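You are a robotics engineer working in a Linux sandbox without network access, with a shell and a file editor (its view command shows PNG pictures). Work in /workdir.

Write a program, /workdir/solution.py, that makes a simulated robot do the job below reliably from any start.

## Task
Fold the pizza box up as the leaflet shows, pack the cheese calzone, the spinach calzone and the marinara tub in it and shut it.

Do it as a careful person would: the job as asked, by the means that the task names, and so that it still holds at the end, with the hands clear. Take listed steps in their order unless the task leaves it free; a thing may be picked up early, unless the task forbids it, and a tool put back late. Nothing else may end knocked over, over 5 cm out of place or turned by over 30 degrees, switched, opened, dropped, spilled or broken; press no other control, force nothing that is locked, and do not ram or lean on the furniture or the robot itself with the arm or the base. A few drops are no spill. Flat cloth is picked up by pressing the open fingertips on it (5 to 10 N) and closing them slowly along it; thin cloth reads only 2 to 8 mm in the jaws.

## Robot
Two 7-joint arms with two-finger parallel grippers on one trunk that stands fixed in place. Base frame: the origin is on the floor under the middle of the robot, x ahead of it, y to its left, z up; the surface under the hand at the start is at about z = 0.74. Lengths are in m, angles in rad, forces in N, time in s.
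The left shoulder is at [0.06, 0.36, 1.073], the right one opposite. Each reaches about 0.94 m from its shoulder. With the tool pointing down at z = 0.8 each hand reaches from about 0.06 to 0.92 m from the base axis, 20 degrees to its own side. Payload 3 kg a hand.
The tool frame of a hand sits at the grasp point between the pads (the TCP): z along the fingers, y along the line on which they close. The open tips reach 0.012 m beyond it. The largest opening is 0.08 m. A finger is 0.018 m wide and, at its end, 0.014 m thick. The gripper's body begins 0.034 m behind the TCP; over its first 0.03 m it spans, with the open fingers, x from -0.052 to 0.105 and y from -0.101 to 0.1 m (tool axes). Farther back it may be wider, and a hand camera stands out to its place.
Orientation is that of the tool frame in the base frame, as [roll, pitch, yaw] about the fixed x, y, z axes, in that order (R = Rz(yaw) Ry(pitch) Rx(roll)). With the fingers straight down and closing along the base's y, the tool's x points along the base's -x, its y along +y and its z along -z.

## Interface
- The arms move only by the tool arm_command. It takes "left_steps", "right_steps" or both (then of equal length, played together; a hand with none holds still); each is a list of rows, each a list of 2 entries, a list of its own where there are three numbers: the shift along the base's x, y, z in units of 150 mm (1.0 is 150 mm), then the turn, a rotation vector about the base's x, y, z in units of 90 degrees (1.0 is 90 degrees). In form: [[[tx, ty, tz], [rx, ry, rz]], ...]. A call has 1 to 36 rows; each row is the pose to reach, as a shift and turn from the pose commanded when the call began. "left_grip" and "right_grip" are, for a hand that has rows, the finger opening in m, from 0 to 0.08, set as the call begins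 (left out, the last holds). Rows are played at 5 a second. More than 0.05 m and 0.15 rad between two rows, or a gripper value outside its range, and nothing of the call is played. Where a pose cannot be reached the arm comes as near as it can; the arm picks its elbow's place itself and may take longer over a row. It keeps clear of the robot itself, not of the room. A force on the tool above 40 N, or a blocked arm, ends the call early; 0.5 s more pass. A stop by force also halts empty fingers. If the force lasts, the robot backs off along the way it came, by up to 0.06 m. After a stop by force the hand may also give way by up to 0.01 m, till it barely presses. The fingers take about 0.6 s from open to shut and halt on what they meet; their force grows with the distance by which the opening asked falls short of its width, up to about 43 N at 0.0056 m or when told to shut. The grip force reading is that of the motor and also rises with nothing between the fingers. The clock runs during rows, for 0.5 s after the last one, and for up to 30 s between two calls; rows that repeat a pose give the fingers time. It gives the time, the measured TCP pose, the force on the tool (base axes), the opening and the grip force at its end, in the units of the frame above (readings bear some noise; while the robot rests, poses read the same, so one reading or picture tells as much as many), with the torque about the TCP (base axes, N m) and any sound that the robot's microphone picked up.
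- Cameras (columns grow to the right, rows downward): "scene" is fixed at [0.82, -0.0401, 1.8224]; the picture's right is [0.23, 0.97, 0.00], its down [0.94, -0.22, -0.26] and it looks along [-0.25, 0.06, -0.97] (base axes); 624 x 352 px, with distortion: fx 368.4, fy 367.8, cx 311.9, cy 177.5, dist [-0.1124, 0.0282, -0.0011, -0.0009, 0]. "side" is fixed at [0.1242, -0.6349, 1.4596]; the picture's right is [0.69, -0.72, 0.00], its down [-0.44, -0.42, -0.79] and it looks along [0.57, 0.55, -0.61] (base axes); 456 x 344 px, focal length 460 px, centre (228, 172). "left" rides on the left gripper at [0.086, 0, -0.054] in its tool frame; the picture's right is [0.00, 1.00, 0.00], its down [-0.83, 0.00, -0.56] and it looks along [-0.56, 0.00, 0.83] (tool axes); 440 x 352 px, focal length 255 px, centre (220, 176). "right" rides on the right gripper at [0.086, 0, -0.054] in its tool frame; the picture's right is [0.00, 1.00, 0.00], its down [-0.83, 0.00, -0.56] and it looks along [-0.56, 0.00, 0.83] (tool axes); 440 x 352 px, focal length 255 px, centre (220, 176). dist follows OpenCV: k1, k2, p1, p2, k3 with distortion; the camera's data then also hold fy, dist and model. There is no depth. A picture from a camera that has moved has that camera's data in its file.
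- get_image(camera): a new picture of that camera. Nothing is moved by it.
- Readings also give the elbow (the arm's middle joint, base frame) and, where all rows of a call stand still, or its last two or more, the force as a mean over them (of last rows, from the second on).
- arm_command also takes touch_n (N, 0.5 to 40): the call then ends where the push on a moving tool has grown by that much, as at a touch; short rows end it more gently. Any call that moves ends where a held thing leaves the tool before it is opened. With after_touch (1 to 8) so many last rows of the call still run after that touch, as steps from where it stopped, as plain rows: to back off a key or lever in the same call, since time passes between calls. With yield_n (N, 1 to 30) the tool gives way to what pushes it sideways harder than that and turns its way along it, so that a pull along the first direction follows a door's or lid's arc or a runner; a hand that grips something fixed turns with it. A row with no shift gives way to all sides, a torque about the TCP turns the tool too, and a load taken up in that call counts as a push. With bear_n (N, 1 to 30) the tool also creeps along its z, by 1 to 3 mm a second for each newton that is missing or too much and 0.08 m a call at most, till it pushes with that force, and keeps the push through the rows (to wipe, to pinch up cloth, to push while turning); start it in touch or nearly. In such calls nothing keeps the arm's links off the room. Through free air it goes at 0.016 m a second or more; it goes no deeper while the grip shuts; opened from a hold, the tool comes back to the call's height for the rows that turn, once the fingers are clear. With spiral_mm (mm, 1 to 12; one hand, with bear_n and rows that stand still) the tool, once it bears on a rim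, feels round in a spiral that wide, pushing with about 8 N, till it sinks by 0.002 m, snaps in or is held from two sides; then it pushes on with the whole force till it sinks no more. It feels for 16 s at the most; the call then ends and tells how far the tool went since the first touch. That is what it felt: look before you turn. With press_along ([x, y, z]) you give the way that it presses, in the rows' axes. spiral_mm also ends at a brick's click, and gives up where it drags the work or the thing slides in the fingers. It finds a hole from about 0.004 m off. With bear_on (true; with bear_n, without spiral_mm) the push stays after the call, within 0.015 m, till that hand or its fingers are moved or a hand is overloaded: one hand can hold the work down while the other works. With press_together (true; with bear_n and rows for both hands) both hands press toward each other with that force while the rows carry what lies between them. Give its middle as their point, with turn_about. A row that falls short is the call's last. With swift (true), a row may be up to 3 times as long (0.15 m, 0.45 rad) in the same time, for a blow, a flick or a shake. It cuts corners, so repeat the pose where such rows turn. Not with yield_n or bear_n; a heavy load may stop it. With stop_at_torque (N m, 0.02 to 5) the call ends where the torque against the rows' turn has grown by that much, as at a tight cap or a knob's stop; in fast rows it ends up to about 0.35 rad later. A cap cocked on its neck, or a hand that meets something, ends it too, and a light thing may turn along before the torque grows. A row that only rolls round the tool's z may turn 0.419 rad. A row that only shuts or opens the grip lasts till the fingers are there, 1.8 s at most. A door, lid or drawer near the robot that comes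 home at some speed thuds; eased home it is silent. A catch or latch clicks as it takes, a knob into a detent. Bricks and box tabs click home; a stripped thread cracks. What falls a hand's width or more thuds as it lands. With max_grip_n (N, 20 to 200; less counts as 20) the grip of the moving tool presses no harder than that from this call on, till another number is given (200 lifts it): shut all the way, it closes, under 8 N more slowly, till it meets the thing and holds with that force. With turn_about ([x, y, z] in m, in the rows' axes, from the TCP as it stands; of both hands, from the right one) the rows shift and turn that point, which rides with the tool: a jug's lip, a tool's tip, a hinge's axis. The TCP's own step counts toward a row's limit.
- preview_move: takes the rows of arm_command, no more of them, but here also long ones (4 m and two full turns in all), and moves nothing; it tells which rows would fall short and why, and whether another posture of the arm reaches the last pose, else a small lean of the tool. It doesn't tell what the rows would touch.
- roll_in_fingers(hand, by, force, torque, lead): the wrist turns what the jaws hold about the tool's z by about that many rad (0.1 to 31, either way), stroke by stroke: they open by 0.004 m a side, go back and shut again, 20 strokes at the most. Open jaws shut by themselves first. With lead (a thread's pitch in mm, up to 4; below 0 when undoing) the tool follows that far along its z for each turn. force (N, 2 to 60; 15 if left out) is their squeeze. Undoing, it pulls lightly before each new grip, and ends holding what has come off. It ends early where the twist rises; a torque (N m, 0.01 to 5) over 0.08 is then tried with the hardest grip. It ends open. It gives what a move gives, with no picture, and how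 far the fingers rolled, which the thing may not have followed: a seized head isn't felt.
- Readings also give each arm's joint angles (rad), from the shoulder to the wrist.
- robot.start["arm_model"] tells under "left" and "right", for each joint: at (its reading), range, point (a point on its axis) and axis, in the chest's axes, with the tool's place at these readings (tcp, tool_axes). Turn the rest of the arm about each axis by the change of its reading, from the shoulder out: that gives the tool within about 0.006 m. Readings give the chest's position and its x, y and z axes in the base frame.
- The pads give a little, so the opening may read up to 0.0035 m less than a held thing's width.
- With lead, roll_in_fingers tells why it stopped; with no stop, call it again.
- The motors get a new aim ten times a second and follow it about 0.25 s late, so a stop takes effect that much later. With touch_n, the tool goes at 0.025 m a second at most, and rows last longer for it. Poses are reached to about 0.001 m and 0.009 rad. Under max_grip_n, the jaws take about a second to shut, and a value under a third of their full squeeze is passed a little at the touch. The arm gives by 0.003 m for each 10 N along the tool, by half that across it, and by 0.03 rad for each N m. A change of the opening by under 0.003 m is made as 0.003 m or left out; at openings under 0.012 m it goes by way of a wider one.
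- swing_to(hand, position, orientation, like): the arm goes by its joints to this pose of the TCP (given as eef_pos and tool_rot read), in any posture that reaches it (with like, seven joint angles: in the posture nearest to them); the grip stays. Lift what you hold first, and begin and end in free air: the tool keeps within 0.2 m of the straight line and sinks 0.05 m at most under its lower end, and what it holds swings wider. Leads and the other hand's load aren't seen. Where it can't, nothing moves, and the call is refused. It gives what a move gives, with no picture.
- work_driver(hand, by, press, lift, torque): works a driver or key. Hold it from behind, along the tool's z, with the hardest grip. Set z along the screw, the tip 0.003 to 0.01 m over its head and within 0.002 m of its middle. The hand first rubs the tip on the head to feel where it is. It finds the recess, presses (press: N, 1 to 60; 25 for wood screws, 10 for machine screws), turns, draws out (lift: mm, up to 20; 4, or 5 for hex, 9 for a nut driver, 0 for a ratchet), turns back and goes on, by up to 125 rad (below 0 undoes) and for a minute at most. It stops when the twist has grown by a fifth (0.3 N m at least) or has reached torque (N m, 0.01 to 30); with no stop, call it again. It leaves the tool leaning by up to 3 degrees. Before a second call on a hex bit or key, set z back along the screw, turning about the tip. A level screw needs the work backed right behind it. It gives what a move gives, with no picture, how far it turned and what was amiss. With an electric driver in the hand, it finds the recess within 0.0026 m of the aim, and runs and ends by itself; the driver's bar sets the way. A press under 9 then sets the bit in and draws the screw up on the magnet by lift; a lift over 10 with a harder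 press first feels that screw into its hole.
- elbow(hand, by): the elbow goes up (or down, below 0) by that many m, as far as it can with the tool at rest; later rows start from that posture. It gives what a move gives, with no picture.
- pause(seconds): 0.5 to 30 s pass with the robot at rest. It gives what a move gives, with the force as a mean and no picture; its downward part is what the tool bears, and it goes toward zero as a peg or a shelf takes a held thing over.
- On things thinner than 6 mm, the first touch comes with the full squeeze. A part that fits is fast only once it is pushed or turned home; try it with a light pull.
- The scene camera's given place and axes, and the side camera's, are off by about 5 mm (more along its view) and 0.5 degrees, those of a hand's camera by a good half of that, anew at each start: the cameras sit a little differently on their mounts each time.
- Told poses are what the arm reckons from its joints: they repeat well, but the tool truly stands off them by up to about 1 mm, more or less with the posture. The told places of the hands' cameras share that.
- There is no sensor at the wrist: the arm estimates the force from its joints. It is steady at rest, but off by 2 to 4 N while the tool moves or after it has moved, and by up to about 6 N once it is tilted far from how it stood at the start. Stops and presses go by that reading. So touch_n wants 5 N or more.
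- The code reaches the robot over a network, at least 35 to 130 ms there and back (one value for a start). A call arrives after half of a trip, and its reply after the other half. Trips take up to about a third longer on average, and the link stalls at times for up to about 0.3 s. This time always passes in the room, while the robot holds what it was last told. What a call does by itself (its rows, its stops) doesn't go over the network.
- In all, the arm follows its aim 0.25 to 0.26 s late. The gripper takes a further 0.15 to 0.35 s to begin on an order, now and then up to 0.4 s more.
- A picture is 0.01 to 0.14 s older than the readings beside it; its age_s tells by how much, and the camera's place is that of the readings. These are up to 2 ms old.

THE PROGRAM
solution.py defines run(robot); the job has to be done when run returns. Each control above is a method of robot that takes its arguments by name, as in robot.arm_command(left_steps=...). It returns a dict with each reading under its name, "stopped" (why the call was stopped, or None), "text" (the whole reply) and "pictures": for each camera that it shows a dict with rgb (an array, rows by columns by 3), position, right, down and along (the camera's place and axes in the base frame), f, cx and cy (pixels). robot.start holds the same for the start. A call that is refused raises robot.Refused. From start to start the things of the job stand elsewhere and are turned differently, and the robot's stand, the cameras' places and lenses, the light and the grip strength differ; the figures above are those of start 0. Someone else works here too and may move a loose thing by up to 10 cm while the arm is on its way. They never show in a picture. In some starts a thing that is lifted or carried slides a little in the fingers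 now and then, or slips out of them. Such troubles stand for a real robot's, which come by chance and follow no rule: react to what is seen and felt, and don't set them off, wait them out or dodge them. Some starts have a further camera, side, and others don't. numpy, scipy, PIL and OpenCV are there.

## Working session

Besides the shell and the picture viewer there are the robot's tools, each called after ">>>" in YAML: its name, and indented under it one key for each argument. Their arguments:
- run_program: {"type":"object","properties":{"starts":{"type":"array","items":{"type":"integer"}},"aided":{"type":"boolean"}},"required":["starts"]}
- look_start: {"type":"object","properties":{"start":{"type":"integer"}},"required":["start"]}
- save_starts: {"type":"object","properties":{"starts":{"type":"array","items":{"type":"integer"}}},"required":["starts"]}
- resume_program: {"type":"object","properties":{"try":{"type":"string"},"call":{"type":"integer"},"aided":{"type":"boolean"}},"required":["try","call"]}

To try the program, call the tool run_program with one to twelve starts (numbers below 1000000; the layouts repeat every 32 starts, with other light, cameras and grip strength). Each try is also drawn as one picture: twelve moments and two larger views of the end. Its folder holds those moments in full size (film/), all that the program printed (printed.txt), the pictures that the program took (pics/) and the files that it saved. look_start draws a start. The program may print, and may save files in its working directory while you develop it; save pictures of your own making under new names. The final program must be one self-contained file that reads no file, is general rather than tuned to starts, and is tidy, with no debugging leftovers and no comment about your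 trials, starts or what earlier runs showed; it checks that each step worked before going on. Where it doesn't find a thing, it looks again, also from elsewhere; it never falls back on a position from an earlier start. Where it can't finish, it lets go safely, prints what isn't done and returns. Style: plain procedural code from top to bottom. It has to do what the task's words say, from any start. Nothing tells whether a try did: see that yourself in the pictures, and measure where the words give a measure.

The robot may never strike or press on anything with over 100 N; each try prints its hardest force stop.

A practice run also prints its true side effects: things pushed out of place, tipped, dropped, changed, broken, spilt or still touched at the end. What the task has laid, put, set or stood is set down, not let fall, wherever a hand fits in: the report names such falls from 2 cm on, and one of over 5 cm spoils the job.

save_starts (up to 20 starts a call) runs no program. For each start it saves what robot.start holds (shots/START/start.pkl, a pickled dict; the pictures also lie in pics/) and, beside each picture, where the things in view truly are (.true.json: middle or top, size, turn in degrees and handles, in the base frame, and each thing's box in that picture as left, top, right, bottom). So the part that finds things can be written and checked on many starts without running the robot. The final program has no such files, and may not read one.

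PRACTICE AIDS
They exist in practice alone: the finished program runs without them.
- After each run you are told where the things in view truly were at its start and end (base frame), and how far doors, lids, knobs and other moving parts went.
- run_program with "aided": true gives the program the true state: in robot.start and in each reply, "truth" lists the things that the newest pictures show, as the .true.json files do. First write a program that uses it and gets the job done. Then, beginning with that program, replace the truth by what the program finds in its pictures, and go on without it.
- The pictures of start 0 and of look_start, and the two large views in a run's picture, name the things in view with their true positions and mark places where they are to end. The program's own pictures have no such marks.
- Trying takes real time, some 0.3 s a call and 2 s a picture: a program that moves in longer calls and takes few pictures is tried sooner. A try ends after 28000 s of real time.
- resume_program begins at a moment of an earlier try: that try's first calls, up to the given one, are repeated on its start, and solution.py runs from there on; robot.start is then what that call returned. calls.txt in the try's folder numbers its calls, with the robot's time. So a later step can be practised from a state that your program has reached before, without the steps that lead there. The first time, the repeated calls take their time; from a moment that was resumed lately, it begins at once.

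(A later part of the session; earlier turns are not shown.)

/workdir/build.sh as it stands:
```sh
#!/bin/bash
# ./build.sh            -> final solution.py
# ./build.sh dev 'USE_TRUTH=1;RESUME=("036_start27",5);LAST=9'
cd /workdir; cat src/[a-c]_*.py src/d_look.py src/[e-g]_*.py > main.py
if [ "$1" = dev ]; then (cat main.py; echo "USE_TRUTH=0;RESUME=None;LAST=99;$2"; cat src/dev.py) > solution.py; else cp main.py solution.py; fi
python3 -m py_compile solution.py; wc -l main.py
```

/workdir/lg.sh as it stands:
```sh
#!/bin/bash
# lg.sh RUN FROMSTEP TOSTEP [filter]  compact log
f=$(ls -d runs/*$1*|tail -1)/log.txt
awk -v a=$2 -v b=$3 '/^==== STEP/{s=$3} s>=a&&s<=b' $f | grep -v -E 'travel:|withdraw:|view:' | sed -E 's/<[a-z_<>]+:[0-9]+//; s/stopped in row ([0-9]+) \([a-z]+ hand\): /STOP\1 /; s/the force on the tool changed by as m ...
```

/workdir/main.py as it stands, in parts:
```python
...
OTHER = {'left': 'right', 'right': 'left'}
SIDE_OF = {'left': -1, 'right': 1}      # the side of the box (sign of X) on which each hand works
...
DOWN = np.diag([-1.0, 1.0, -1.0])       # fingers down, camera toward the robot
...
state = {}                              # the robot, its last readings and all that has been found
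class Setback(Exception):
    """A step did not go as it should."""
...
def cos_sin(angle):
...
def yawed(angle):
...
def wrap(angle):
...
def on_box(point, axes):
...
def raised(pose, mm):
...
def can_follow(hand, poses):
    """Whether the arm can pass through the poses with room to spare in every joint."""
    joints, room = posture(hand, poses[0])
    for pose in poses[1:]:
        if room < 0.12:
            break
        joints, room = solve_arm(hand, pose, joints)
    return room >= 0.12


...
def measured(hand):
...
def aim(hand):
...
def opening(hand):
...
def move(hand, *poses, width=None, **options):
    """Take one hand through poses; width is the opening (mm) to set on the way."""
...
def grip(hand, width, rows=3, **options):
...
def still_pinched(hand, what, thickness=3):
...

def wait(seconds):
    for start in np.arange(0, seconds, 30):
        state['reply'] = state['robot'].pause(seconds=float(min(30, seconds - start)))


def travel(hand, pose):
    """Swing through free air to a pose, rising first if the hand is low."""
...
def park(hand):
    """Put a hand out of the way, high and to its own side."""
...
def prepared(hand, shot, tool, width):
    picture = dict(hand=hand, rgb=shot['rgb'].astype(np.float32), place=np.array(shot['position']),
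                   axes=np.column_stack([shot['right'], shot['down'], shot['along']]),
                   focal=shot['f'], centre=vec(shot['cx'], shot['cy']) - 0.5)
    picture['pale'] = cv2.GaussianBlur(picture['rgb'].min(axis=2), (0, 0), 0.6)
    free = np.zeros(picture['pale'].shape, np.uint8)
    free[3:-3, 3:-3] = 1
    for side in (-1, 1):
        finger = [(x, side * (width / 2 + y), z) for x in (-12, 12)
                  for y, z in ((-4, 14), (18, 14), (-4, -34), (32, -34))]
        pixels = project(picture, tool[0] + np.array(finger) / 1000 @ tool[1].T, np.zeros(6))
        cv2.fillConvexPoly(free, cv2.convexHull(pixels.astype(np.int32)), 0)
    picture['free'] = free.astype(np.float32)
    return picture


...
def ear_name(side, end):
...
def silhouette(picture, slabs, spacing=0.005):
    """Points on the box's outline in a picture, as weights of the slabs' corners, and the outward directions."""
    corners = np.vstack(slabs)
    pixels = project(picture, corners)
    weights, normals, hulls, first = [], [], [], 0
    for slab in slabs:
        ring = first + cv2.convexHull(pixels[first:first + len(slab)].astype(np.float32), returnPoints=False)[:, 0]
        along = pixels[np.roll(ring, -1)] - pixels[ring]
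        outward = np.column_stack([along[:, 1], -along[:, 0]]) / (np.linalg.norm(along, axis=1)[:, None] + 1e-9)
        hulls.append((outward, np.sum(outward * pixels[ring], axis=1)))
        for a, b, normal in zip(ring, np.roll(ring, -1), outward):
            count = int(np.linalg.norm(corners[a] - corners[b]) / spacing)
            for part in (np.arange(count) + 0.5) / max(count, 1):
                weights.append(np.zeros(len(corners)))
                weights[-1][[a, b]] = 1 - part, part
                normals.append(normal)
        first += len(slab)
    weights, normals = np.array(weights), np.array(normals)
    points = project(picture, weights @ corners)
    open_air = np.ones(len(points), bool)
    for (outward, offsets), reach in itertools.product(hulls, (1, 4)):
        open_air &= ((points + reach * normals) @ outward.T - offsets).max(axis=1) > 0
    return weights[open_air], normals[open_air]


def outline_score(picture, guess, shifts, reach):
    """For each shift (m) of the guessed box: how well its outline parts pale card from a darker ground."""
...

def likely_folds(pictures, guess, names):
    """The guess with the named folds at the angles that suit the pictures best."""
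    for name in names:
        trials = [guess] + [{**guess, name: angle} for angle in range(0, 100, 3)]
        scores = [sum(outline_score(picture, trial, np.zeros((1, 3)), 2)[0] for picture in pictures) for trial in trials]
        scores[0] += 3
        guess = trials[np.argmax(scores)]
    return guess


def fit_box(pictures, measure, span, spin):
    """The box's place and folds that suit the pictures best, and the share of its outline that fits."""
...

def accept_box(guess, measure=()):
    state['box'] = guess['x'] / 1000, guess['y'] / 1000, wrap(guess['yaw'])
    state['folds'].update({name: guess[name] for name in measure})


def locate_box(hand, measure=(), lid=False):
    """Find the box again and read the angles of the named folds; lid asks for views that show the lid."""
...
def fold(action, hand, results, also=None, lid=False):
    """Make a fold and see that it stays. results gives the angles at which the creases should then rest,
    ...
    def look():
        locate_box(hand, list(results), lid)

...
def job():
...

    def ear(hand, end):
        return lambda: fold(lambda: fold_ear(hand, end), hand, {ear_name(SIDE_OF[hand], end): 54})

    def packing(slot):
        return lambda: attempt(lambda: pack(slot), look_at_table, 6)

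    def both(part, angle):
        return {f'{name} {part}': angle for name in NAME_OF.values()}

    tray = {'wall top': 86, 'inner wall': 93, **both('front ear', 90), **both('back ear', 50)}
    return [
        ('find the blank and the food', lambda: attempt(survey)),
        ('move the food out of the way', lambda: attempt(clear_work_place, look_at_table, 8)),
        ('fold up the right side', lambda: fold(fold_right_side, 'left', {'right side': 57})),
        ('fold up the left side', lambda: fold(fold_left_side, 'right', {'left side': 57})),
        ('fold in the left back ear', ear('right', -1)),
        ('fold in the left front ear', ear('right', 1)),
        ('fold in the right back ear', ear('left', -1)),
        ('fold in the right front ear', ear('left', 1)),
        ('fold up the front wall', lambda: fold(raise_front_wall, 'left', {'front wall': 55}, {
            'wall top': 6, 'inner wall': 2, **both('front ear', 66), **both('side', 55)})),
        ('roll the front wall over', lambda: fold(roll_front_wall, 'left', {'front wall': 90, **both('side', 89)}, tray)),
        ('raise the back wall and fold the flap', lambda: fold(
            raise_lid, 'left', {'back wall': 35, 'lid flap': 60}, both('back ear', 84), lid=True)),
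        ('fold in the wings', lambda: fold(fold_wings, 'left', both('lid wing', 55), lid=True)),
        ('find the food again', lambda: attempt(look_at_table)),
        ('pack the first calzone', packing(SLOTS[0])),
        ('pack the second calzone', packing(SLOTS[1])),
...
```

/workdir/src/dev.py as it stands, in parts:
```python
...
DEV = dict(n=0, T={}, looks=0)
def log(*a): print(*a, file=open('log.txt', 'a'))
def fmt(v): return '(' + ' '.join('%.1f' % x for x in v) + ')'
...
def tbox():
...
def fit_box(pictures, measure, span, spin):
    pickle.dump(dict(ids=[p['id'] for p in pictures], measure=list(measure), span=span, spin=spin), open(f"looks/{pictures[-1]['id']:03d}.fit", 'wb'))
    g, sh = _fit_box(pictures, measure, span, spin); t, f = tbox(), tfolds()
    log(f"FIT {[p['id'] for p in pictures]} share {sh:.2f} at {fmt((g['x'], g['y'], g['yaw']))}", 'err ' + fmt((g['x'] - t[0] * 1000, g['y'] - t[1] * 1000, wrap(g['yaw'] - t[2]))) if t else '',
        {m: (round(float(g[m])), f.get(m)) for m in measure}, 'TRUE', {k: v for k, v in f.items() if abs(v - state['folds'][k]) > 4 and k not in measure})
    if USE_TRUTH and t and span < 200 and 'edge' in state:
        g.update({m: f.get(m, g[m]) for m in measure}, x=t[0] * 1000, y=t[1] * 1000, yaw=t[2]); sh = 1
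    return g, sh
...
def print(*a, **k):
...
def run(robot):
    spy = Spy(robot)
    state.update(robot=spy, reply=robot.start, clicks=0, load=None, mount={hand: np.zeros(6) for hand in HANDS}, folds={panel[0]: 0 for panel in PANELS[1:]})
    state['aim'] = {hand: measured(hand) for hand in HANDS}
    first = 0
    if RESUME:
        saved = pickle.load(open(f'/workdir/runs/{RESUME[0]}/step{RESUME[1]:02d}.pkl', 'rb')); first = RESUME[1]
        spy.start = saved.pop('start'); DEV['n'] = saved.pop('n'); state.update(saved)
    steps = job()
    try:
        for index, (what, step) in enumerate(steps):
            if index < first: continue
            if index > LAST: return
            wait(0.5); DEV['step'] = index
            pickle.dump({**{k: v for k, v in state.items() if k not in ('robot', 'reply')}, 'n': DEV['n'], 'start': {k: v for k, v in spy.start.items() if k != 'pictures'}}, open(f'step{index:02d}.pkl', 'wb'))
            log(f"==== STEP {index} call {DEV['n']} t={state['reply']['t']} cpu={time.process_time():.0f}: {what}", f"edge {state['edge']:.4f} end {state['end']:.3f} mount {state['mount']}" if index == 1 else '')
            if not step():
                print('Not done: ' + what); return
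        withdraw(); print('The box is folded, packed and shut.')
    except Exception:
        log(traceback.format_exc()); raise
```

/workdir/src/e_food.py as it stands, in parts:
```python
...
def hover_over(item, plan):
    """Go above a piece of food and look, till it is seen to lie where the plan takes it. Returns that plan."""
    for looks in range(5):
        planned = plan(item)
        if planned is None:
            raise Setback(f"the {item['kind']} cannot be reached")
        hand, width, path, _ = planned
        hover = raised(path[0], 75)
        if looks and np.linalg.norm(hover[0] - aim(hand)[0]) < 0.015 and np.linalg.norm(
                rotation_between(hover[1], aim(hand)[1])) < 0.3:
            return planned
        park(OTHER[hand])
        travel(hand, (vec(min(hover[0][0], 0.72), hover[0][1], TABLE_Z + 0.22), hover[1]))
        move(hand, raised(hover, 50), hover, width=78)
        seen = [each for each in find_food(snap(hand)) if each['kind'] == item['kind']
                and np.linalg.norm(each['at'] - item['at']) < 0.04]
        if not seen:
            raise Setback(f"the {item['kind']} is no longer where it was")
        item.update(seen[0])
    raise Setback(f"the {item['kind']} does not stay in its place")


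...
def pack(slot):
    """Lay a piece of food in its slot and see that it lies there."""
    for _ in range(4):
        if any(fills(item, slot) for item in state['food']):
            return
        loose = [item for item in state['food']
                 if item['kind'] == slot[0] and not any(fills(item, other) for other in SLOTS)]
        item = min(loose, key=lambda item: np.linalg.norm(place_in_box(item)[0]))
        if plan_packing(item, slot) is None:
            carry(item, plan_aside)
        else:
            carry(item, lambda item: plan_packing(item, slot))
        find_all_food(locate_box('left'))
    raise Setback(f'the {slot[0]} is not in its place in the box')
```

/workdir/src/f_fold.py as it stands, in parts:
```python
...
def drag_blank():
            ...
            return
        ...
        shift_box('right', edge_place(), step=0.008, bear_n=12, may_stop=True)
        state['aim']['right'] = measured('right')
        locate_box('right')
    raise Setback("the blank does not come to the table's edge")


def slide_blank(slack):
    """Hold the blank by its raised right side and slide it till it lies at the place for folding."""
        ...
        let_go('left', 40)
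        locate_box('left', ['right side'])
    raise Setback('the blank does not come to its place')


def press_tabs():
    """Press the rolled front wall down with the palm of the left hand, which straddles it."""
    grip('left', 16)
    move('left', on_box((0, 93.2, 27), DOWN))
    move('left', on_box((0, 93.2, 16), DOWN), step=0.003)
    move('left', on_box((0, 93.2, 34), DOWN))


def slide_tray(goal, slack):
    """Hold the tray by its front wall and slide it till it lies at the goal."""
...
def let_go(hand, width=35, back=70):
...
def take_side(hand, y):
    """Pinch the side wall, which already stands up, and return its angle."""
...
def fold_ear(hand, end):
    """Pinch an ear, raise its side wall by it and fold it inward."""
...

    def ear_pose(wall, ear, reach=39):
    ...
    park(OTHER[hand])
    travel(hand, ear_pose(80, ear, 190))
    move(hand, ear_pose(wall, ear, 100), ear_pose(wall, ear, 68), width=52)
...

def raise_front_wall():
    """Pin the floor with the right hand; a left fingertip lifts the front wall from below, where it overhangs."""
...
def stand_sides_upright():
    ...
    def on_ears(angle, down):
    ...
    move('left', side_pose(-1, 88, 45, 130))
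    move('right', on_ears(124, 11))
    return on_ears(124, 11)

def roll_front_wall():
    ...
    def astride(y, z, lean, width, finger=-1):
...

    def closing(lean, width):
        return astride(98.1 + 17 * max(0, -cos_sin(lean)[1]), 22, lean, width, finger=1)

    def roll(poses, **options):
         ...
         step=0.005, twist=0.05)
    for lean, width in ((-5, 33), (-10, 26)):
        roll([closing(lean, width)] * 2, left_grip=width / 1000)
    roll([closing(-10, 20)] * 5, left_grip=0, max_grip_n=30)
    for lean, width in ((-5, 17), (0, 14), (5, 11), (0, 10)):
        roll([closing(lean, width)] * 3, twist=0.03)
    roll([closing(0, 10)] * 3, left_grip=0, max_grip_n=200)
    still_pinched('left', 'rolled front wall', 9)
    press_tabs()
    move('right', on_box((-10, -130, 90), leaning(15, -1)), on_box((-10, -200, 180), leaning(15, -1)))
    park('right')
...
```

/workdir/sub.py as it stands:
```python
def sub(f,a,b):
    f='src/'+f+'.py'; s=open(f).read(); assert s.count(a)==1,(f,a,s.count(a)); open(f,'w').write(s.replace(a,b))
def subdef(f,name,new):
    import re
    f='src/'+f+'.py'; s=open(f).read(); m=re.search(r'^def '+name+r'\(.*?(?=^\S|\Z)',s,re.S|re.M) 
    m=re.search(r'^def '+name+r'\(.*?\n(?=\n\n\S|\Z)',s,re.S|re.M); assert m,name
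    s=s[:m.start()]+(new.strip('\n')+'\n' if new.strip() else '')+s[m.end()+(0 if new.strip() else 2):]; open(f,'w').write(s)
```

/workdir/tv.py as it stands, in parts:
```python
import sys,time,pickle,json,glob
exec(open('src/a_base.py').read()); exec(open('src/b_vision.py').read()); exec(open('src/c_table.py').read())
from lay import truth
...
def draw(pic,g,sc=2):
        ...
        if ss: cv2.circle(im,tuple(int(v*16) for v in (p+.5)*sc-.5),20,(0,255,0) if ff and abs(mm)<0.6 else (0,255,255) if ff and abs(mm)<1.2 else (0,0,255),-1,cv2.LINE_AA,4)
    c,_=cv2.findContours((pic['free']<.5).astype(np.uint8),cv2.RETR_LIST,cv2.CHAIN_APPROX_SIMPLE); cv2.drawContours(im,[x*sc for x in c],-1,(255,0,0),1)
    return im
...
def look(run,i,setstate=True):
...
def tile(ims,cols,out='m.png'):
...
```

```bash
cd /workdir
head -12 runs/027*/log.txt | cut -c1-200; sed -n 1,8p old/stageG.py; python3 - <<'E'
exec(open('tv.py').read())
ims=[]
for i in (21,22):
    p=look('038_start1',i); x,y,w=state['box']; g=dict(x=501.5,y=-150.4,yaw=.2,**state['folds']); g['right side']=58.3; ims.append(draw(p,g,2))
tile(ims,2)
P=[look('038_start1',i) for i in (21,22)]
for a in range(45,104,6): print(a,[round(float(outline_score(p,{**g,'right side':a},np.zeros((1,3)),2)[0])) for p in P],end='; ')
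E
```

```text
[1] look {'inner wall': 108.6, 'front wall': 90.0, 'wall top': 71.6, 'back wall': 0.5, 'Rback': 49.5, 'Rfront': 89.6, 'Lfront': 89.6, 'Lback': 50.3, 'Rside': 91.5, 'Lside': 91.5, 'lid': -0.5} [([0.518
[2]  L(0.1 92.6 30.8) F(1.9 0.7 2.8) op16.2/0.0 T(-0.9 -0.4 -0.7) r(-9.5 -110.7 18.1) F(-0.8 -6.8 23.7) op0.0/25.1 T(-0.9 1.8 -0.5)  
[3] look {'front wall': 89.7, 'inner wall': 105.1, 'back wall': 1.5, 'wall top': 73.8, 'Rback': 49.7, 'Rfront': 89.6, 'Lfront': 89.6, 'Lback': 50.3, 'Rside': 91.4, 'Lside': 91.4} [([0.518, -0.167, 0.7
[4]  L(0.2 92.5 26.0) F(1.9 0.7 3.8) op16.2/0.0 T(2.0 -0.7 -0.9) r(-9.4 -110.2 18.3) F(-1.2 -6.1 24.6) op0.0/24.8 T(-1.7 2.1 -1.2)  
[5]  L(0.3 92.7 22.5) F(1.3 -0.0 1.8) op16.2/0.0 T(-1.0 -1.1 -1.1) r(-9.5 -109.4 18.9) F(-2.7 -2.3 2.7) op0.0/24.7 T(0.6 -1.5 -0.9) stopped in row 1 (left hand): touch  ['heard: click, click']
[6] look {'inner wall': 93.0, 'front wall': 89.5, 'wall top': 86.2, 'Rback': 50.0, 'Rfront': 89.6, 'Lfront': 89.6, 'Lback': 50.5, 'Rside': 91.3, 'Lside': 91.3} [([0.518, -0.167, 0.741], 176.0, 0)]
[7]  L(0.7 91.3 21.9) F(-0.9 1.4 15.4) op16.2/0.1 T(-0.8 -1.7 0.5) r(-9.0 -109.8 18.8) F(-1.6 -1.4 2.2) op0.0/25.4 T(-0.2 -1.0 -1.9)  
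[8] look {'inner wall': 93.0, 'front wall': 90.5, 'wall top': 86.2, 'Rback': 50.2, 'Lfront': 90.0, 'Rfront': 90.0, 'Lback': 50.0, 'Lside': 91.3, 'Rside': 91.3} [([0.518, -0.167, 0.741], 176.0, 0)]
[9]  L(-0.1 93.2 33.3) F(2.4 1.8 0.8) op16.2/0.1 T(-2.5 0.4 -1.3) r(-8.6 -110.3 18.6) F(-2.2 -2.3 2.6) op0.0/24.8 T(0.0 -1.6 -1.8)  
[10] look {'inner wall': 92.9, 'front wall': 89.5, 'wall top': 86.3, 'back wall': 0.5, 'Rback': 50.4, 'Rfront': 89.6, 'Lfront': 89.6, 'Lback': 50.0, 'Rside': 91.3, 'Lside': 91.3} [([0.519, -0.167, 0.7
[11]  l(0.3 92.8 33.2) F(2.1 1.5 1.0) op16.2/0.1 T(-2.3 -0.9 0.0) R(-10.1 -130.5 89.6) F(-0.4 0.7 -3.4) op0.0/25.0 T(-0.5 1.8 -1.0)  
[12] park l(-0.1 92.7 33.7) F(2.5 1.0 0.4) op16.2/0.0 T(-1.4 1.2 0.5) R(-67.7 -439.0 309.6) F(-0.8 0.0 -0.9) op0.0/25.3 T(-1.1 -1.6 -1.1)  
def run(robot):
    init(robot); look('left'); setbox(); S['both']=1
    h='left'; P=lambda z:W([0,93.2,z],DOWN)
    grip(h,0.016); look('left'); move(h,P(26)); move(h,P(14),touch_n=10); look('left'); up(h,-7); look('left'); hold(10); move(h,P(34)); look('left')
    move('right',W([-10,-130,90],lean(15,-1))); park('right'); look('left')
    grip(h,0,4); o,y=S['o'].copy(),yawnow(); path=[]
    for k in np.linspace(0,1,6):
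        rebox(o+(A([0.52,-0.09,0.74])-o)*k,y+(-20-y)*k); path.append(P(35))
45 [97, 97]; 51 [99, 103]; 57 [122, 111]; 63 [133, 113]; 69 [98, 93]; 75 [95, 94]; 81 [97, 95]; 87 [153, 95]; 93 [164, 97]; 99 [164, 147]; 
```

View /workdir/m.png

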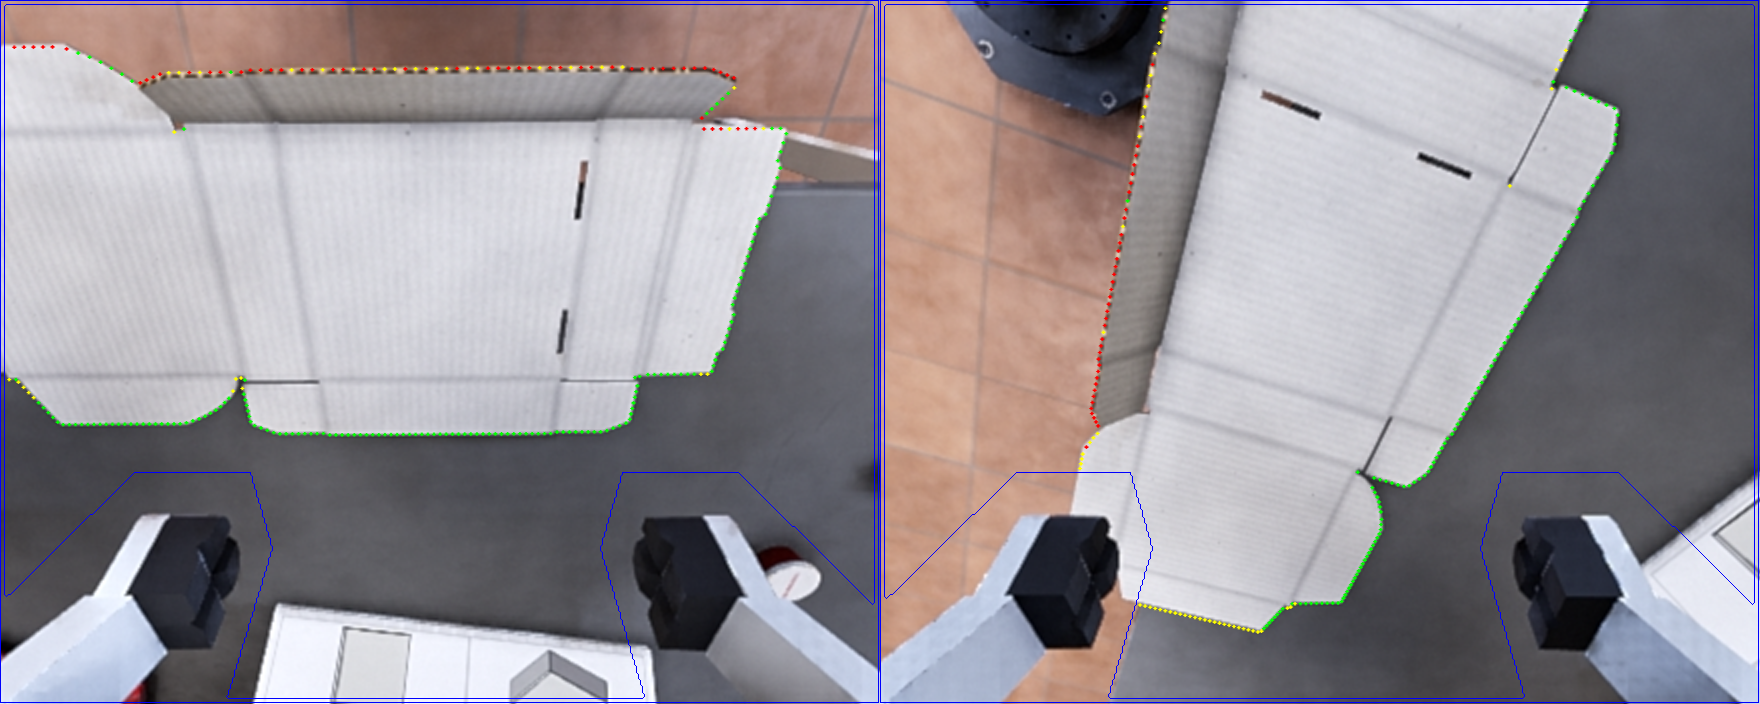

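```bash
cd /workdir && python3 - <<'E'
from sub import *
sub('b_vision',"""    picture['pale'] = cv2.GaussianBlur(picture['rgb'].min(axis=2), (0, 0), 0.6)
""","""    pale = picture['rgb'].min(axis=2) - 0.6 * np.ptp(picture['rgb'], axis=2)
    picture['pale'] = cv2.GaussianBlur(pale.clip(0), (0, 0), 0.6)
""")
sub('b_vision','''    """Points on the box's outline in a picture, as weights of the slabs' corners, and the outward directions."""''',
'''    """Points on the outline of the box's white faces, as weights of the slabs' corners, and the outward directions."""''')
sub('b_vision',"""        ring = first + cv2.convexHull(pixels[first:first + len(slab)].astype(np.float32), returnPoints=False)[:, 0]
""","""        half = len(slab) // 2
        face = first + np.arange(half) + half * (np.dot(slab[half] - slab[0], picture['place'] - slab[0]) > 0)
        ring = face[cv2.convexHull(pixels[face].astype(np.float32), returnPoints=False)[:, 0]]
""")
subdef('b_vision','likely_folds','''
def likely_folds(pictures, guess, wanted):
    """The guess with the wanted folds at the angles that suit the pictures best, from flat to fully made."""
    for name, most in wanted.items():
        trials = [guess] + [{**guess, name: angle} for angle in range(0, most + 8, 3)]
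        scores = [sum(outline_score(picture, trial, np.zeros((1, 3)), 2)[0] for picture in pictures) for trial in trials]
        scores[0] += 6
        guess = trials[np.argmax(scores)]
    return guess
''')
sub('d_look',"def accept_box(guess, measure=()):","def accept_box(guess, measure=()):")
sub('f_fold',"locate_box('left', ['right side'])","locate_box('left')")
sub('g_run',"locate_box(hand, list(results), lid)","locate_box(hand, results, lid)")
subdef('f_fold','press_tabs','''
def press_tabs():
    """Press the rolled front wall down with the palm of the left hand, which straddles it."""
    grip('left', 13.5, max_grip_n=200)
    move('left', on_box((0, 93.2, 25), DOWN), step=0.004)
    move('left', *[aim('left')] * 8, bear_n=30, may_stop=True)
    state['aim']['left'] = measured('left')
    move('left', on_box((0, 93.2, 34), DOWN))
''')
sub('f_fold',"""    move('right', on_ears(124, 11))
    return on_ears(124, 11)""","""    move('right', on_ears(124, 9))
    return on_ears(124, 9)""")
sub('f_fold',"""    def closing(lean, width):
        return astride(98.1 + 17 * max(0, -cos_sin(lean)[1]), 22, lean, width, finger=1)
""","""    def closing(lean, width, z=17):
        return astride(98.1 + 22 * max(0, -cos_sin(lean)[1]), z, lean, width, finger=1)
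""")
sub('f_fold',"""    for lean, width in ((-5, 33), (-10, 26)):
        roll([closing(lean, width)] * 2, left_grip=width / 1000)
    roll([closing(-10, 20)] * 5, left_grip=0, max_grip_n=30)
    for lean, width in ((-5, 17), (0, 14), (5, 11), (0, 10)):
        roll([closing(lean, width)] * 3, twist=0.03)
    roll([closing(0, 10)] * 3, left_grip=0, max_grip_n=200)
    still_pinched('left', 'rolled front wall', 9)
    press_tabs()
""","""    for lean, width, z in ((-5, 33, 21), (-10, 26, 18)):
        roll([closing(lean, width, z)] * 2, left_grip=width / 1000)
    roll([closing(-10, 20)] * 4, left_grip=0)
    for lean in (-5, 0, 5, 10, 0, 12, 0):
        roll([closing(lean, max(opening('left') - 2, 9.5))] * 2, twist=0.03, left_grip=0)
        if lean == 0 and opening('left') < 9.8:
            break
    still_pinched('left', 'rolled front wall', 9)
    move('right', raised(holding, 4))
    press_tabs()
""")
sub('f_fold',"""    park(OTHER[hand])
    travel(hand, ear_pose(80, ear, 190))""","""    travel(hand, ear_pose(80, ear, 190))""")
sub('f_fold',"""def raise_front_wall():""",'''def fold_ears(hand):
    """Fold in both ears of one side wall, while the other hand holds the box by the opposite one."""
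    slide_blank(20)
    park(hand)
    take_side(OTHER[hand], 0)
    for end in (-1, 1):
        if state['folds'][ear_name(SIDE_OF[hand], end)] < 45:
            fold_ear(hand, end)
    park(hand)
    let_go(OTHER[hand], 40)


def raise_front_wall():''')
sub('g_run',"""    def ear(hand, end):
        return lambda: fold(lambda: fold_ear(hand, end), hand, {ear_name(SIDE_OF[hand], end): 54})
""","""    def ears(hand):
        return lambda: fold(lambda: fold_ears(hand), hand, {ear_name(SIDE_OF[hand], end): 54 for end in (-1, 1)})
""")
sub('g_run',"""        ('fold in the left back ear', ear('right', -1)),
        ('fold in the left front ear', ear('right', 1)),
        ('fold in the right back ear', ear('left', -1)),
        ('fold in the right front ear', ear('left', 1)),
""","""        ('fold in the left ears', ears('right')),
        ('fold in the right ears', ears('left')),
""")
sub('dev',"""            return r
        return call""","""            if name == 'arm_command' and any(w.split(':')[0] in PROBE for w in where[:1]): probe()
            return r
        return call
def probe():
    r = state['robot'].get_image(camera=PROBECAM); f = {k[10:]: t['now'] for k, t in DEV['now'].items() if 'now' in t}; t = tbox(); b = state['box']
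    old = DEV.setdefault('probed', {}); log('   ->', {k: v for k, v in f.items() if abs(v - old.get(k, 0)) > 0.9}, fmt((*((np.subtract(t[:2], b[:2])) @ yawed(b[2])[:2, :2] * 1000), wrap(t[2] - b[2]))))
    old.update({k: v for k, v in f.items() if abs(v - old.get(k, 0)) > 0.9})""")
sub('dev',"measure=list(measure)","measure=dict(measure)")
sub('dev',"first = RESUME[1]","first = RESUME[2] if len(RESUME) > 2 else RESUME[1]")
sub('dev',"    if RESUME:\n","    if RESUME:\n        RESUME[0] = RESUME[0] if isinstance(RESUME[0], str) else min(RESUME[0], key=lambda d: abs(pickle.load(open(f'/workdir/runs/{d}/step{RESUME[1]:02d}.pkl', 'rb'))['t'] - robot.start['t']))\n")
sub('dev',"'n': DEV['n'],","'n': DEV['n'], 't': state['reply']['t'],")
sub('dev',"state.update(saved)","saved.pop('t', 0); state.update(saved)")
E
sed -i 's/USE_TRUTH=0;/USE_TRUTH=0;PROBE=();PROBECAM="left";/' build.sh
cat > tf.py <<'E'
# offline refit: python3 tf.py RUN [ids]
exec(open('tv.py').read())
def tb(p):
    b=p['T']['pizza box']; return (*(np.array(b['centre'][:2])+0.0018*yawed(b['yaw'])[:2,1]),wrap(b['yaw']+180))
def refit(run,f,show=False):
    j=pickle.load(open(f,'rb')); P=[look(run,i) for i in j['ids']]; m=j['measure']
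    if isinstance(m,list): m={k:int(max(57,state['folds'][k])) for k in m}
    t0=time.time(); g,sh=fit_box(P,m,j['span'],j['spin']); t=tb(P[-1]); F={k[10:]:v['now'] for k,v in P[-1]['T'].items() if 'now' in v}
    print(run[-7:],j['ids'],'st',P[-1]['step'],f"sh {sh:.2f} err {g['x']-t[0]*1000:.1f} {g['y']-t[1]*1000:.1f} {wrap(g['yaw']-t[2]):.1f}",{k:(round(g[k]),F.get(k)) for k in m},f'{time.time()-t0:.1f}s')
    return P,g
if __name__=='__main__':
    run=sys.argv[1]; ims=[]
    for f in sorted(glob.glob(f'runs/{run}/looks/*.fit')):
        if len(sys.argv)==2 or str(int(f[-7:-4])) in sys.argv[2:]:
            P,g=refit(run,f); ims+=[draw(p,g,1.6) for p in P]
    if len(sys.argv)>2: tile(ims,2)
E
python3 tf.py 038_start1 20 22 24; python3 tf.py 038_start27 20 22 24 26 28 30 32 34 36 38 40; ./build.sh dev 'RESUME=["038_start21",9,7];LAST=7;PROBE=("roll","press_tabs","roll_front_wall")'
```

```text
_start1 [19, 20] st 2 sh 0.89 err 1.2 0.6 0.3 {'right side': (55, 55.8)} 1.2s
start27 [19, 20] st 2 sh 0.96 err -0.4 0.4 -0.4 {} 0.9s
1540 main.pyTraceback (most recent call last):
  File "/workdir/tf.py", line 15, in <module>
    P,g=refit(run,f); ims+=[draw(p,g,1.6) for p in P]
                            ~~~~^^^^^^^^^
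  File "<string>", line 10, in draw
cv2.error: OpenCV(4.12.0) /io/opencv/modules/imgproc/src/drawing.cpp:2546: error: (-215:Assertion failed) npoints > 0 in function 'drawContours'

Traceback (most recent call last):
  File "/workdir/tf.py", line 15, in <module>
    P,g=refit(run,f); ims+=[draw(p,g,1.6) for p in P]
                            ~~~~^^^^^^^^^
  File "<string>", line 10, in draw
cv2.error: OpenCV(4.12.0) /io/opencv/modules/imgproc/src/drawing.cpp:2546: error: (-215:Assertion failed) npoints > 0 in function 'drawContours'
```

>>> resume_program:
  try: "038_start21"
  call: 339
  aided: true

```text
start 21: the program crashed; ended at 782 s after 0 calls; force stops 1, the hardest at 40 N; side effects: none; picture: runs/039_start21/film.png
truly, at the start (base frame, m): pizza box middle [0.701, -0.307, 0.741], turned -164.0 degrees; cheese calzone middle [0.627, 0.095, 0.753], turned -40.0 degrees; pizza box inside top [0.701, -0.309, 0.743], turned -164.0 degrees; spinach calzone middle [0.763, 0.13, 0.753], turned -41.0 degrees; marinara tub middle [0.824, -0.007, 0.754], turned -122.0 degrees; pizza box right side middle [0.587, -0.339, 0.741], turned to 0.0 degrees (shut 90.0, open 0.0); pizza box right front ear middle [0.554, -0.221, 0.741], turned to -0.0 degrees (shut 90.0, open 0.0); pizza box right back ear middle [0.62, -0.457, 0.741], turned to 0.0 degrees (shut 90.0, open 0.0); pizza box front wall middle [0.668, -0.189, 0.741], turned to -0.0 degrees (shut 90.0, open 0.0); pizza box wall top middle [0.66, -0.16, 0.741], turned to -0.0 degrees (shut 90.0, open 0.0); pizza box inner wall middle [0.652, -0.132, 0.741], turned to -0.0 degrees (shut 90.0, open 0.0); pizza box back wall middle [0.734, -0.426, 0.741], turned to -0.0 degrees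 (shut 90.0, open 0.0); pizza box right lid wing middle [0.663, -0.572, 0.741], turned to 0.0 degrees (shut 90.0, open 0.0); pizza box left side middle [0.815, -0.276, 0.741], turned to 0.0 degrees (shut 90.0, open 0.0); pizza box left front ear middle [0.781, -0.158, 0.741], turned to -0.0 degrees (shut 90.0, open 0.0)
truly, at the end (base frame, m): pizza box middle [0.544, -0.154, 0.742], turned 177.0 degrees; cheese calzone middle [0.622, 0.284, 0.753], turned -40.0 degrees; pizza box inside top [0.544, -0.156, 0.743], turned 177.0 degrees; spinach calzone middle [0.757, 0.284, 0.753], turned -41.0 degrees; marinara tub middle [0.71, 0.195, 0.754], turned -123.0 degrees; pizza box inner wall middle [0.551, -0.014, 0.815], turned to 0.6 degrees (shut 90.0, open 0.0); pizza box wall top middle [0.551, -0.027, 0.789], turned to 5.8 degrees (shut 90.0, open 0.0); pizza box right front ear middle [0.464, -0.045, 0.779], turned to 67.1 degrees (shut 90.0, open 0.0); pizza box front wall middle [0.55, -0.043, 0.764], turned to 57.1 degrees (shut 90.0, open 0.0); pizza box left front ear middle [0.635, -0.054, 0.779], turned to 67.1 degrees (shut 90.0, open 0.0); pizza box right side middle [0.437, -0.148, 0.763], turned to 53.1 degrees (shut 90.0, open 0.0); pizza box left side middle [0.652, -0.159, 0.763], turned to 53.2 degrees (shut 90.0, open 0.0); pizza box right back ear middle [0.449, -0.261, 0.776], turned to 50.0 degrees (shut 90.0, open 0.0); pizza box left back ear middle [0.627, -0.27, 0.776], turned to 51.6 degrees (shut 90.0, open 0.0); pizza box back wall middle [0.538, -0.277, 0.742], turned to -0.0 degrees (shut 90.0, open 0.0); pizza box lid flap middle [0.526, -0.508, 0.742], turned to 0.1 degrees (shut 90.0, open 0.0)
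truly, parts that move: pizza box right side turns from 90 (shut) to 0 (open) degrees: 0 at the start, 0 to 103.6 on the way, 53.1 at the end; pizza box right front ear turns from 90 (shut) to 0 (open) degrees: -0 at the start, -0.8 to 108.9 on the way, 67.1 at the end; pizza box right back ear turns from 90 (shut) to 0 (open) degrees: 0 at the start, -3.5 to 99.4 on the way, 50 at the end; pizza box front wall turns from 90 (shut) to 0 (open) degrees: -0 at the start, -0.2 to 101.4 on the way, 57.1 at the end; pizza box wall top turns from 90 (shut) to 0 (open) degrees: -0 at the start, -0 to 5.8 on the way, 5.8 at the end; pizza box inner wall turns from 90 (shut) to 0 (open) degrees: -0 at the start, -0 to 0.7 on the way, 0.6 at the end; pizza box back wall turns from 90 (shut) to 0 (open) degrees: -0 at the start, -0.7 to 0.6 on the way, -0 at the end; pizza box right lid wing turns from 90 (shut) to 0 (open) degrees: 0 at the start, 0 to 0.1 on the way, 0 at the end
Traceback (most recent call last):
  File "solution.py", line 1541, in <module>
    USE_TRUTH=0;PROBE=();PROBECAM=left;RESUME=None;LAST=99;RESUME=["038_start21",9,7];LAST=7;PROBE=("roll","press_tabs","roll_front_wall")
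                                  ^^^^
NameError: name 'left' is not defined
```

```bash
cd /workdir; W=190 ./lg.sh start21 7 7 | tail -n +10 | sed 's/ R(.*F(\(.*\)) op[0-9./]*/ RF(\1)/'
```

```text
awk: fatal: cannot open file `runs/039_start21/log.txt' for reading: No such file or directory
```

```bash
cd /workdir && sed -i "s/PROBECAM=\"left\"/PROBECAM='left'/; s/^python3 -m py_compile solution.py/python3 solution.py/" build.sh && sed -i "s/cv2.drawContours(im,\[x\*sc for x in c\]/cv2.drawContours(im,[(x*sc).astype(np.int32) for x in c]/" tv.py && python3 tf.py 038_start1 20 22 24; python3 tf.py 038_start27 20 22 24 26 28 30 32 34 36 38 40; ./build.sh dev 'RESUME=["038_start21",9,7];LAST=7;PROBE=("roll","press_tabs","roll_front_wall")'
```

```text
_start1 [19, 20] st 2 sh 0.89 err 1.2 0.6 0.3 {'right side': (55, 55.8)} 1.4s
_start1 [21, 22] st 3 sh 0.91 err 0.4 1.5 0.2 {'right side': (58, 58.3)} 1.5s
_start1 [23, 24] st 3 sh 0.81 err 2.6 1.9 0.8 {'left side': (0, 1.1)} 1.5s
start27 [19, 20] st 2 sh 0.96 err -0.4 0.4 -0.4 {} 1.1s
start27 [21, 22] st 2 sh 0.96 err -0.2 -0.5 0.4 {'right side': (56, 56.2)} 1.6s
start27 [23, 24] st 3 sh 0.93 err 0.1 -0.5 -0.2 {'right side': (60, 59.6)} 1.7s
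start27 [25, 26] st 3 sh 0.88 err 0.8 0.4 0.1 {'left side': (55, 55.4)} 1.5s
start27 [27, 28] st 4 sh 0.89 err -0.3 -0.4 0.2 {'left back ear': (53, 50.5)} 1.5s
start27 [29, 30] st 5 sh 0.88 err 0.3 1.4 -0.4 {'left front ear': (55, 52.8)} 1.5s
start27 [31, 32] st 6 sh 0.94 err 0.1 0.9 0.0 {'right back ear': (40, 44.5)} 1.5s
start27 [33, 34] st 7 sh 0.92 err -0.1 0.6 -0.4 {'right front ear': (52, 51.5)} 1.5s
start27 [35, 36] st 8 sh 0.92 err 0.4 0.4 -0.1 {'right side': (61, 61.0)} 1.5s
start27 [37, 38] st 8 sh 0.87 err 0.4 -0.8 0.1 {'front wall': (58, 58.1)} 1.5s
start27 [39, 40] st 9 sh 0.91 err 0.8 0.6 0.1 {'front wall': (89, 89.8), 'right side': (88, 88.3), 'left side': (89, 88.3)} 2.6s
1540 main.py
```

>>> resume_program:
  try: "038_start21"
  call: 339
  aided: true

```text
start 21: the program ran to its end; ended at 858 s after 62 calls; force stops 0; side effects: none; picture: runs/040_start21/film.png
truly, at the start (base frame, m): pizza box middle [0.701, -0.307, 0.741], turned -164.0 degrees; cheese calzone middle [0.627, 0.095, 0.753], turned -40.0 degrees; pizza box inside top [0.701, -0.309, 0.743], turned -164.0 degrees; spinach calzone middle [0.763, 0.13, 0.753], turned -41.0 degrees; marinara tub middle [0.824, -0.007, 0.754], turned -122.0 degrees; pizza box right side middle [0.587, -0.339, 0.741], turned to 0.0 degrees (shut 90.0, open 0.0); pizza box right front ear middle [0.554, -0.221, 0.741], turned to -0.0 degrees (shut 90.0, open 0.0); pizza box right back ear middle [0.62, -0.457, 0.741], turned to 0.0 degrees (shut 90.0, open 0.0); pizza box front wall middle [0.668, -0.189, 0.741], turned to -0.0 degrees (shut 90.0, open 0.0); pizza box wall top middle [0.66, -0.16, 0.741], turned to -0.0 degrees (shut 90.0, open 0.0); pizza box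 inner wall middle [0.652, -0.132, 0.741], turned to -0.0 degrees (shut 90.0, open 0.0); pizza box back wall middle [0.734, -0.426, 0.741], turned to -0.0 degrees (shut 90.0, open 0.0); pizza box right lid wing middle [0.663, -0.572, 0.741], turned to 0.0 degrees (shut 90.0, open 0.0); pizza box left side middle [0.815, -0.276, 0.741], turned to 0.0 degrees (shut 90.0, open 0.0); pizza box left front ear middle [0.781, -0.158, 0.741], turned to -0.0 degrees (shut 90.0, open 0.0)
truly, at the end (base frame, m): pizza box middle [0.546, -0.154, 0.742], turned 177.0 degrees; cheese calzone middle [0.622, 0.284, 0.753], turned -40.0 degrees; pizza box inside top [0.546, -0.155, 0.743], turned 177.0 degrees; spinach calzone middle [0.757, 0.284, 0.753], turned -41.0 degrees; marinara tub middle [0.71, 0.195, 0.754], turned -123.0 degrees; pizza box wall top middle [0.551, -0.06, 0.795], turned to 89.8 degrees (shut 90.0, open 0.0); pizza box inner wall middle [0.55, -0.064, 0.768], turned to 89.4 degrees (shut 90.0, open 0.0); pizza box front wall middle [0.551, -0.057, 0.768], turned to 89.5 degrees (shut 90.0, open 0.0); pizza box right side middle [0.455, -0.149, 0.768], turned to 90.4 degrees (shut 90.0, open 0.0); pizza box right front ear middle [0.489, -0.057, 0.768], turned to 89.6 degrees (shut 90.0, open 0.0); pizza box left front ear middle [0.613, -0.064, 0.768], turned to 89.6 degrees (shut 90.0, open 0.0); pizza box left side middle [0.637, -0.158, 0.768], turned to 89.5 degrees (shut 90.0, open 0.0); pizza box right back ear middle [0.47, -0.263, 0.768], turned to 46.6 degrees (shut 90.0, open 0.0); pizza box left back ear middle [0.609, -0.27, 0.768], turned to 49.0 degrees (shut 90.0, open 0.0); pizza box back wall middle [0.539, -0.277, 0.742], turned to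 -0.1 degrees (shut 90.0, open 0.0); pizza box lid flap middle [0.527, -0.508, 0.742], turned to 0.0 degrees (shut 90.0, open 0.0)
truly, parts that move: pizza box right side turns from 90 (shut) to 0 (open) degrees: 0 at the start, 0 to 91.6 on the way, 90.4 at the end; pizza box right front ear turns from 90 (shut) to 0 (open) degrees: -0 at the start, -0 to 90 on the way, 89.6 at the end; pizza box right back ear turns from 90 (shut) to 0 (open) degrees: 0 at the start, 0 to 50 on the way, 46.6 at the end; pizza box front wall turns from 90 (shut) to 0 (open) degrees: -0 at the start, -0 to 90.5 on the way, 89.5 at the end; pizza box wall top turns from 90 (shut) to 0 (open) degrees: -0 at the start, -0 to 98.2 on the way, 89.8 at the end; pizza box inner wall turns from 90 (shut) to 0 (open) degrees: -0 at the start, -0 to 110.4 on the way, 89.4 at the end; pizza box back wall turns from 90 (shut) to 0 (open) degrees: -0 at the start, -0.4 to 4 on the way, -0.1 at the end; pizza box right lid wing turns from 90 (shut) to 0 (open) degrees: 0 at the start, 0 to 0 on the way, 0 at the end
```

```bash
cd /workdir; W=190 ./lg.sh start21 7 7 | tail -n +10 | sed 's/ R(.*F(\(.*\)) op[0-9./]*/ RF(\1)/'
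```

```text
[352] stand_sides_upright:1238 RF(-1.6 -4.3 21.8)
[353] roll_front_wall:1258 L(0.3 214.4 74.8) F(-0.1 0.4 0.2) op39.7/0.1 RF(-2.9 -3 22.2)
 -> {'back wall': 4, 'right back ear': 49.1, 'left back ear': 52.4, 'wall top': 5.8, 'front wall': 52.4, 'right side': 89.3, 'right front ear': 86.9, 'left front ear': 85, 'left side': 86.9}
[355] roll_front_wall:1260 L(0.8 87.9 67.7) F(-1 4.1 3.6) op39.5/0 RF(-2.4 -1.1 20.6)
 -> {'wall top': 69.9, 'inner wall': 9.9, 'back wall': 0.9, 'front wall': 90.5, 'right back ear': 46.7, 'right front ear': 90, 'left front ear': 90.1, 'left back ear': 50, 'right side': 91.4
[357] roll_front_wall:1261 L(1.4 79.8 38.6) F(-0.4 5.3 9.3) op40.9/3.5 RF(-2.5 -1.1 21.1)
 -> {'inner wall': 32.8, 'wall top': 98.2, 'right back ear': 45.8, 'left back ear': 48.4, 'left side': 90} (2 0.3 0)
[359] roll:1253 L(1.4 84.5 35.2) F(0.3 -1 3) op32.5/4.1 RF(-2.1 1.8 2.2) STOP2 the held thing left the tool
 -> {'inner wall': 48.4, 'right back ear': 46.7} (2 0.3 0)
[361] roll:1253 L(1.3 87.1 31.5) F(0.2 5.2 8.9) op27.9/5.1 RF(-3.9 2.9 24)
 -> {'inner wall': 60.5, 'wall top': 97.1} (2 0.3 0)
[363] roll:1253 L(1.2 87.6 31.5) F(-0.6 -0.5 10.7) op26.5/21.2 RF(-3.7 2.7 23.4)
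 -> {'inner wall': 63.3, 'wall top': 95, 'left side': 90.9} (2 0.3 0)
[365] roll:1253 L(1.5 88.2 31.9) F(-3.6 7.6 9.7) op23.5/24.4 RF(-3.9 1.9 23)
 -> {'inner wall': 66.8, 'wall top': 92.5} (2 0.3 0)
[367] roll:1253 L(1.5 89.2 33.1) F(-1.3 8 9) op21/22.9 RF(-3.7 1.7 23.2)
 -> {'inner wall': 71.1, 'wall top': 89.4} (2 0.3 0)
[369] roll:1253 L(1.5 91.6 33.5) F(-0.4 5.6 9) op17.6/22.4 RF(-3.8 1 23.2)
 -> {'inner wall': 79.9, 'front wall': 89, 'wall top': 84.9} (2 0.3 0)
[371] roll:1253 L(1.3 93.6 33.3) F(1.4 4.7 6.7) op16/18.1 RF(-3.6 0.9 23.2)
 -> {'inner wall': 88.4, 'wall top': 79.5} (2 -0.7 0)
[373] roll:1253 L(1.4 91.8 32.7) F(-1.2 5.1 8.5) op16.6/19.2 RF(-3.1 1.1 22.9)
 -> {'left back ear': 47.4} (2 -0.7 0)
[375] roll:1253 L(1.2 95.4 32.5) F(0.6 3.5 3.9) op12/24.9 RF(-3.3 -0.2 23.2)
 -> {'inner wall': 110.4, 'front wall': 90, 'wall top': 69.6} (2 -0.7 0)
[377] roll:1253 L(1.1 94.7 31.9) F(0.6 7 6.9) op9.2/24.5 RF(-3 0 22.7)
 -> {'inner wall': 104.5, 'wall top': 75.8} (2 -0.7 0)
[379] roll_front_wall:1271 L(1.1 94.6 31.8) F(0.5 6.9 6.8) op9.2/24.8 RF(-1.1 0.5 14.6)
 -> {} (2 -0.7 0)
[381] press_tabs:1048 L(0.7 94.8 31.5) F(0.1 1.8 1.6) op13.2/0 RF(-1.5 -1.4 11.8)
 -> {'inner wall': 101.8, 'wall top': 77.3} (2 -0.7 0)
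[383] press_tabs:1049 L(-0 93 25.1) F(-0.1 1.1 1.8) op13.2/0.3 RF(-1.6 0.1 13)
 -> {'inner wall': 100.5, 'wall top': 78.6} (2 -0.7 0)
[385] press_tabs:1050 L(0.6 91.9 21.9) F(-10.2 8.3 29.8) op14.9/4.6 RF(-0.2 0.7 11.6) heard: click, click
 -> {'inner wall': 89.5, 'wall top': 89.7} (2 -0.7 0)
[387] press_tabs:1052 L(-0.3 93.3 22.2) F(0.4 0.3 6.4) op13.2/0.5 RF(-1.8 0.7 13.3)
 -> {} (2 -0.7 0)
[389] roll_front_wall:1273 L(-0.4 93.4 22.2) F(0.1 1.1 6.9) op13.2/0.4 RF(-2.5 1.7 -0.6)
 -> {'left back ear': 49, 'back wall': -0.1} (2 -0.7 0)
[392] let_go:1085 L(-0.4 93.7 22.2) F(0.4 1.1 0.5) op35.3/0
[393] let_go:1086 L(-0.3 94.7 88.2) F(0.1 1 0.5) op35.3/0
FIT [1, 2] share 0.83 at (546.9 -152.8 -3.4) err (1 3 -0.4) {'front wall': (90, 89.5), 'right side': (86, 90.4), 'left side': (91, 89.5)} TRUE {}
```

```bash
cd /workdir
python3 - <<'E'
from sub import *
sub('a_base',"def wait(seconds):",'''def lift_off(hand, mm):
    """Rise from a press, during which the arm has crept on from its aim, and take the aim anew."""
    move(hand, raised(aim(hand), mm), may_stop=True)
    state['aim'][hand] = measured(hand)


def wait(seconds):''')
sub('f_fold',"""    state['aim']['left'] = measured('left')
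    move('left', on_box((0, 93.2, 34), DOWN))
""","""    lift_off('left', 24)
""")
sub('f_fold',"        state['aim']['right'] = measured('right')\n","        lift_off('right', 60)\n")
sub('f_fold',"""    roll([closing(-10, 20)] * 4, left_grip=0)
    for lean in (-5, 0, 5, 10, 0, 12, 0):
        roll([closing(lean, max(opening('left') - 2, 9.5))] * 2, twist=0.03, left_grip=0)
        if lean == 0 and opening('left') < 9.8:
            break
    still_pinched('left', 'rolled front wall', 9)
    move('right', raised(holding, 4))
    press_tabs()
""","""    roll([closing(-10, 24)] * 4, left_grip=0)
    for lean in (0, 12) * 7 + (0,):             # rocking the shut fingers walks the tabs over the floor to their slots
        roll([closing(lean, max(opening('left') - 3, 9.5))] * 2, twist=0.03, left_grip=0)
        if lean == 0 and opening('left') < 9.8:
            break
    still_pinched('left', 'rolled front wall', 9)
    move('right', raised(holding, 4))
    press_tabs()
""")
sub('f_fold',"""    park('right')
    let_go('left')


# ---------------------------------------------------------------- folding the lid""","""    park('right')
    let_go('left')
    if state['clicks'] < 2:
        raise Setback('the tabs have not clicked home')


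# ---------------------------------------------------------------- folding the lid""")
sub('g_run',"tray = {'wall top': 86, 'inner wall': 93,","tray = {'wall top': 89, 'inner wall': 90,")
E
./build.sh dev
```

```text
1547 main.py
```

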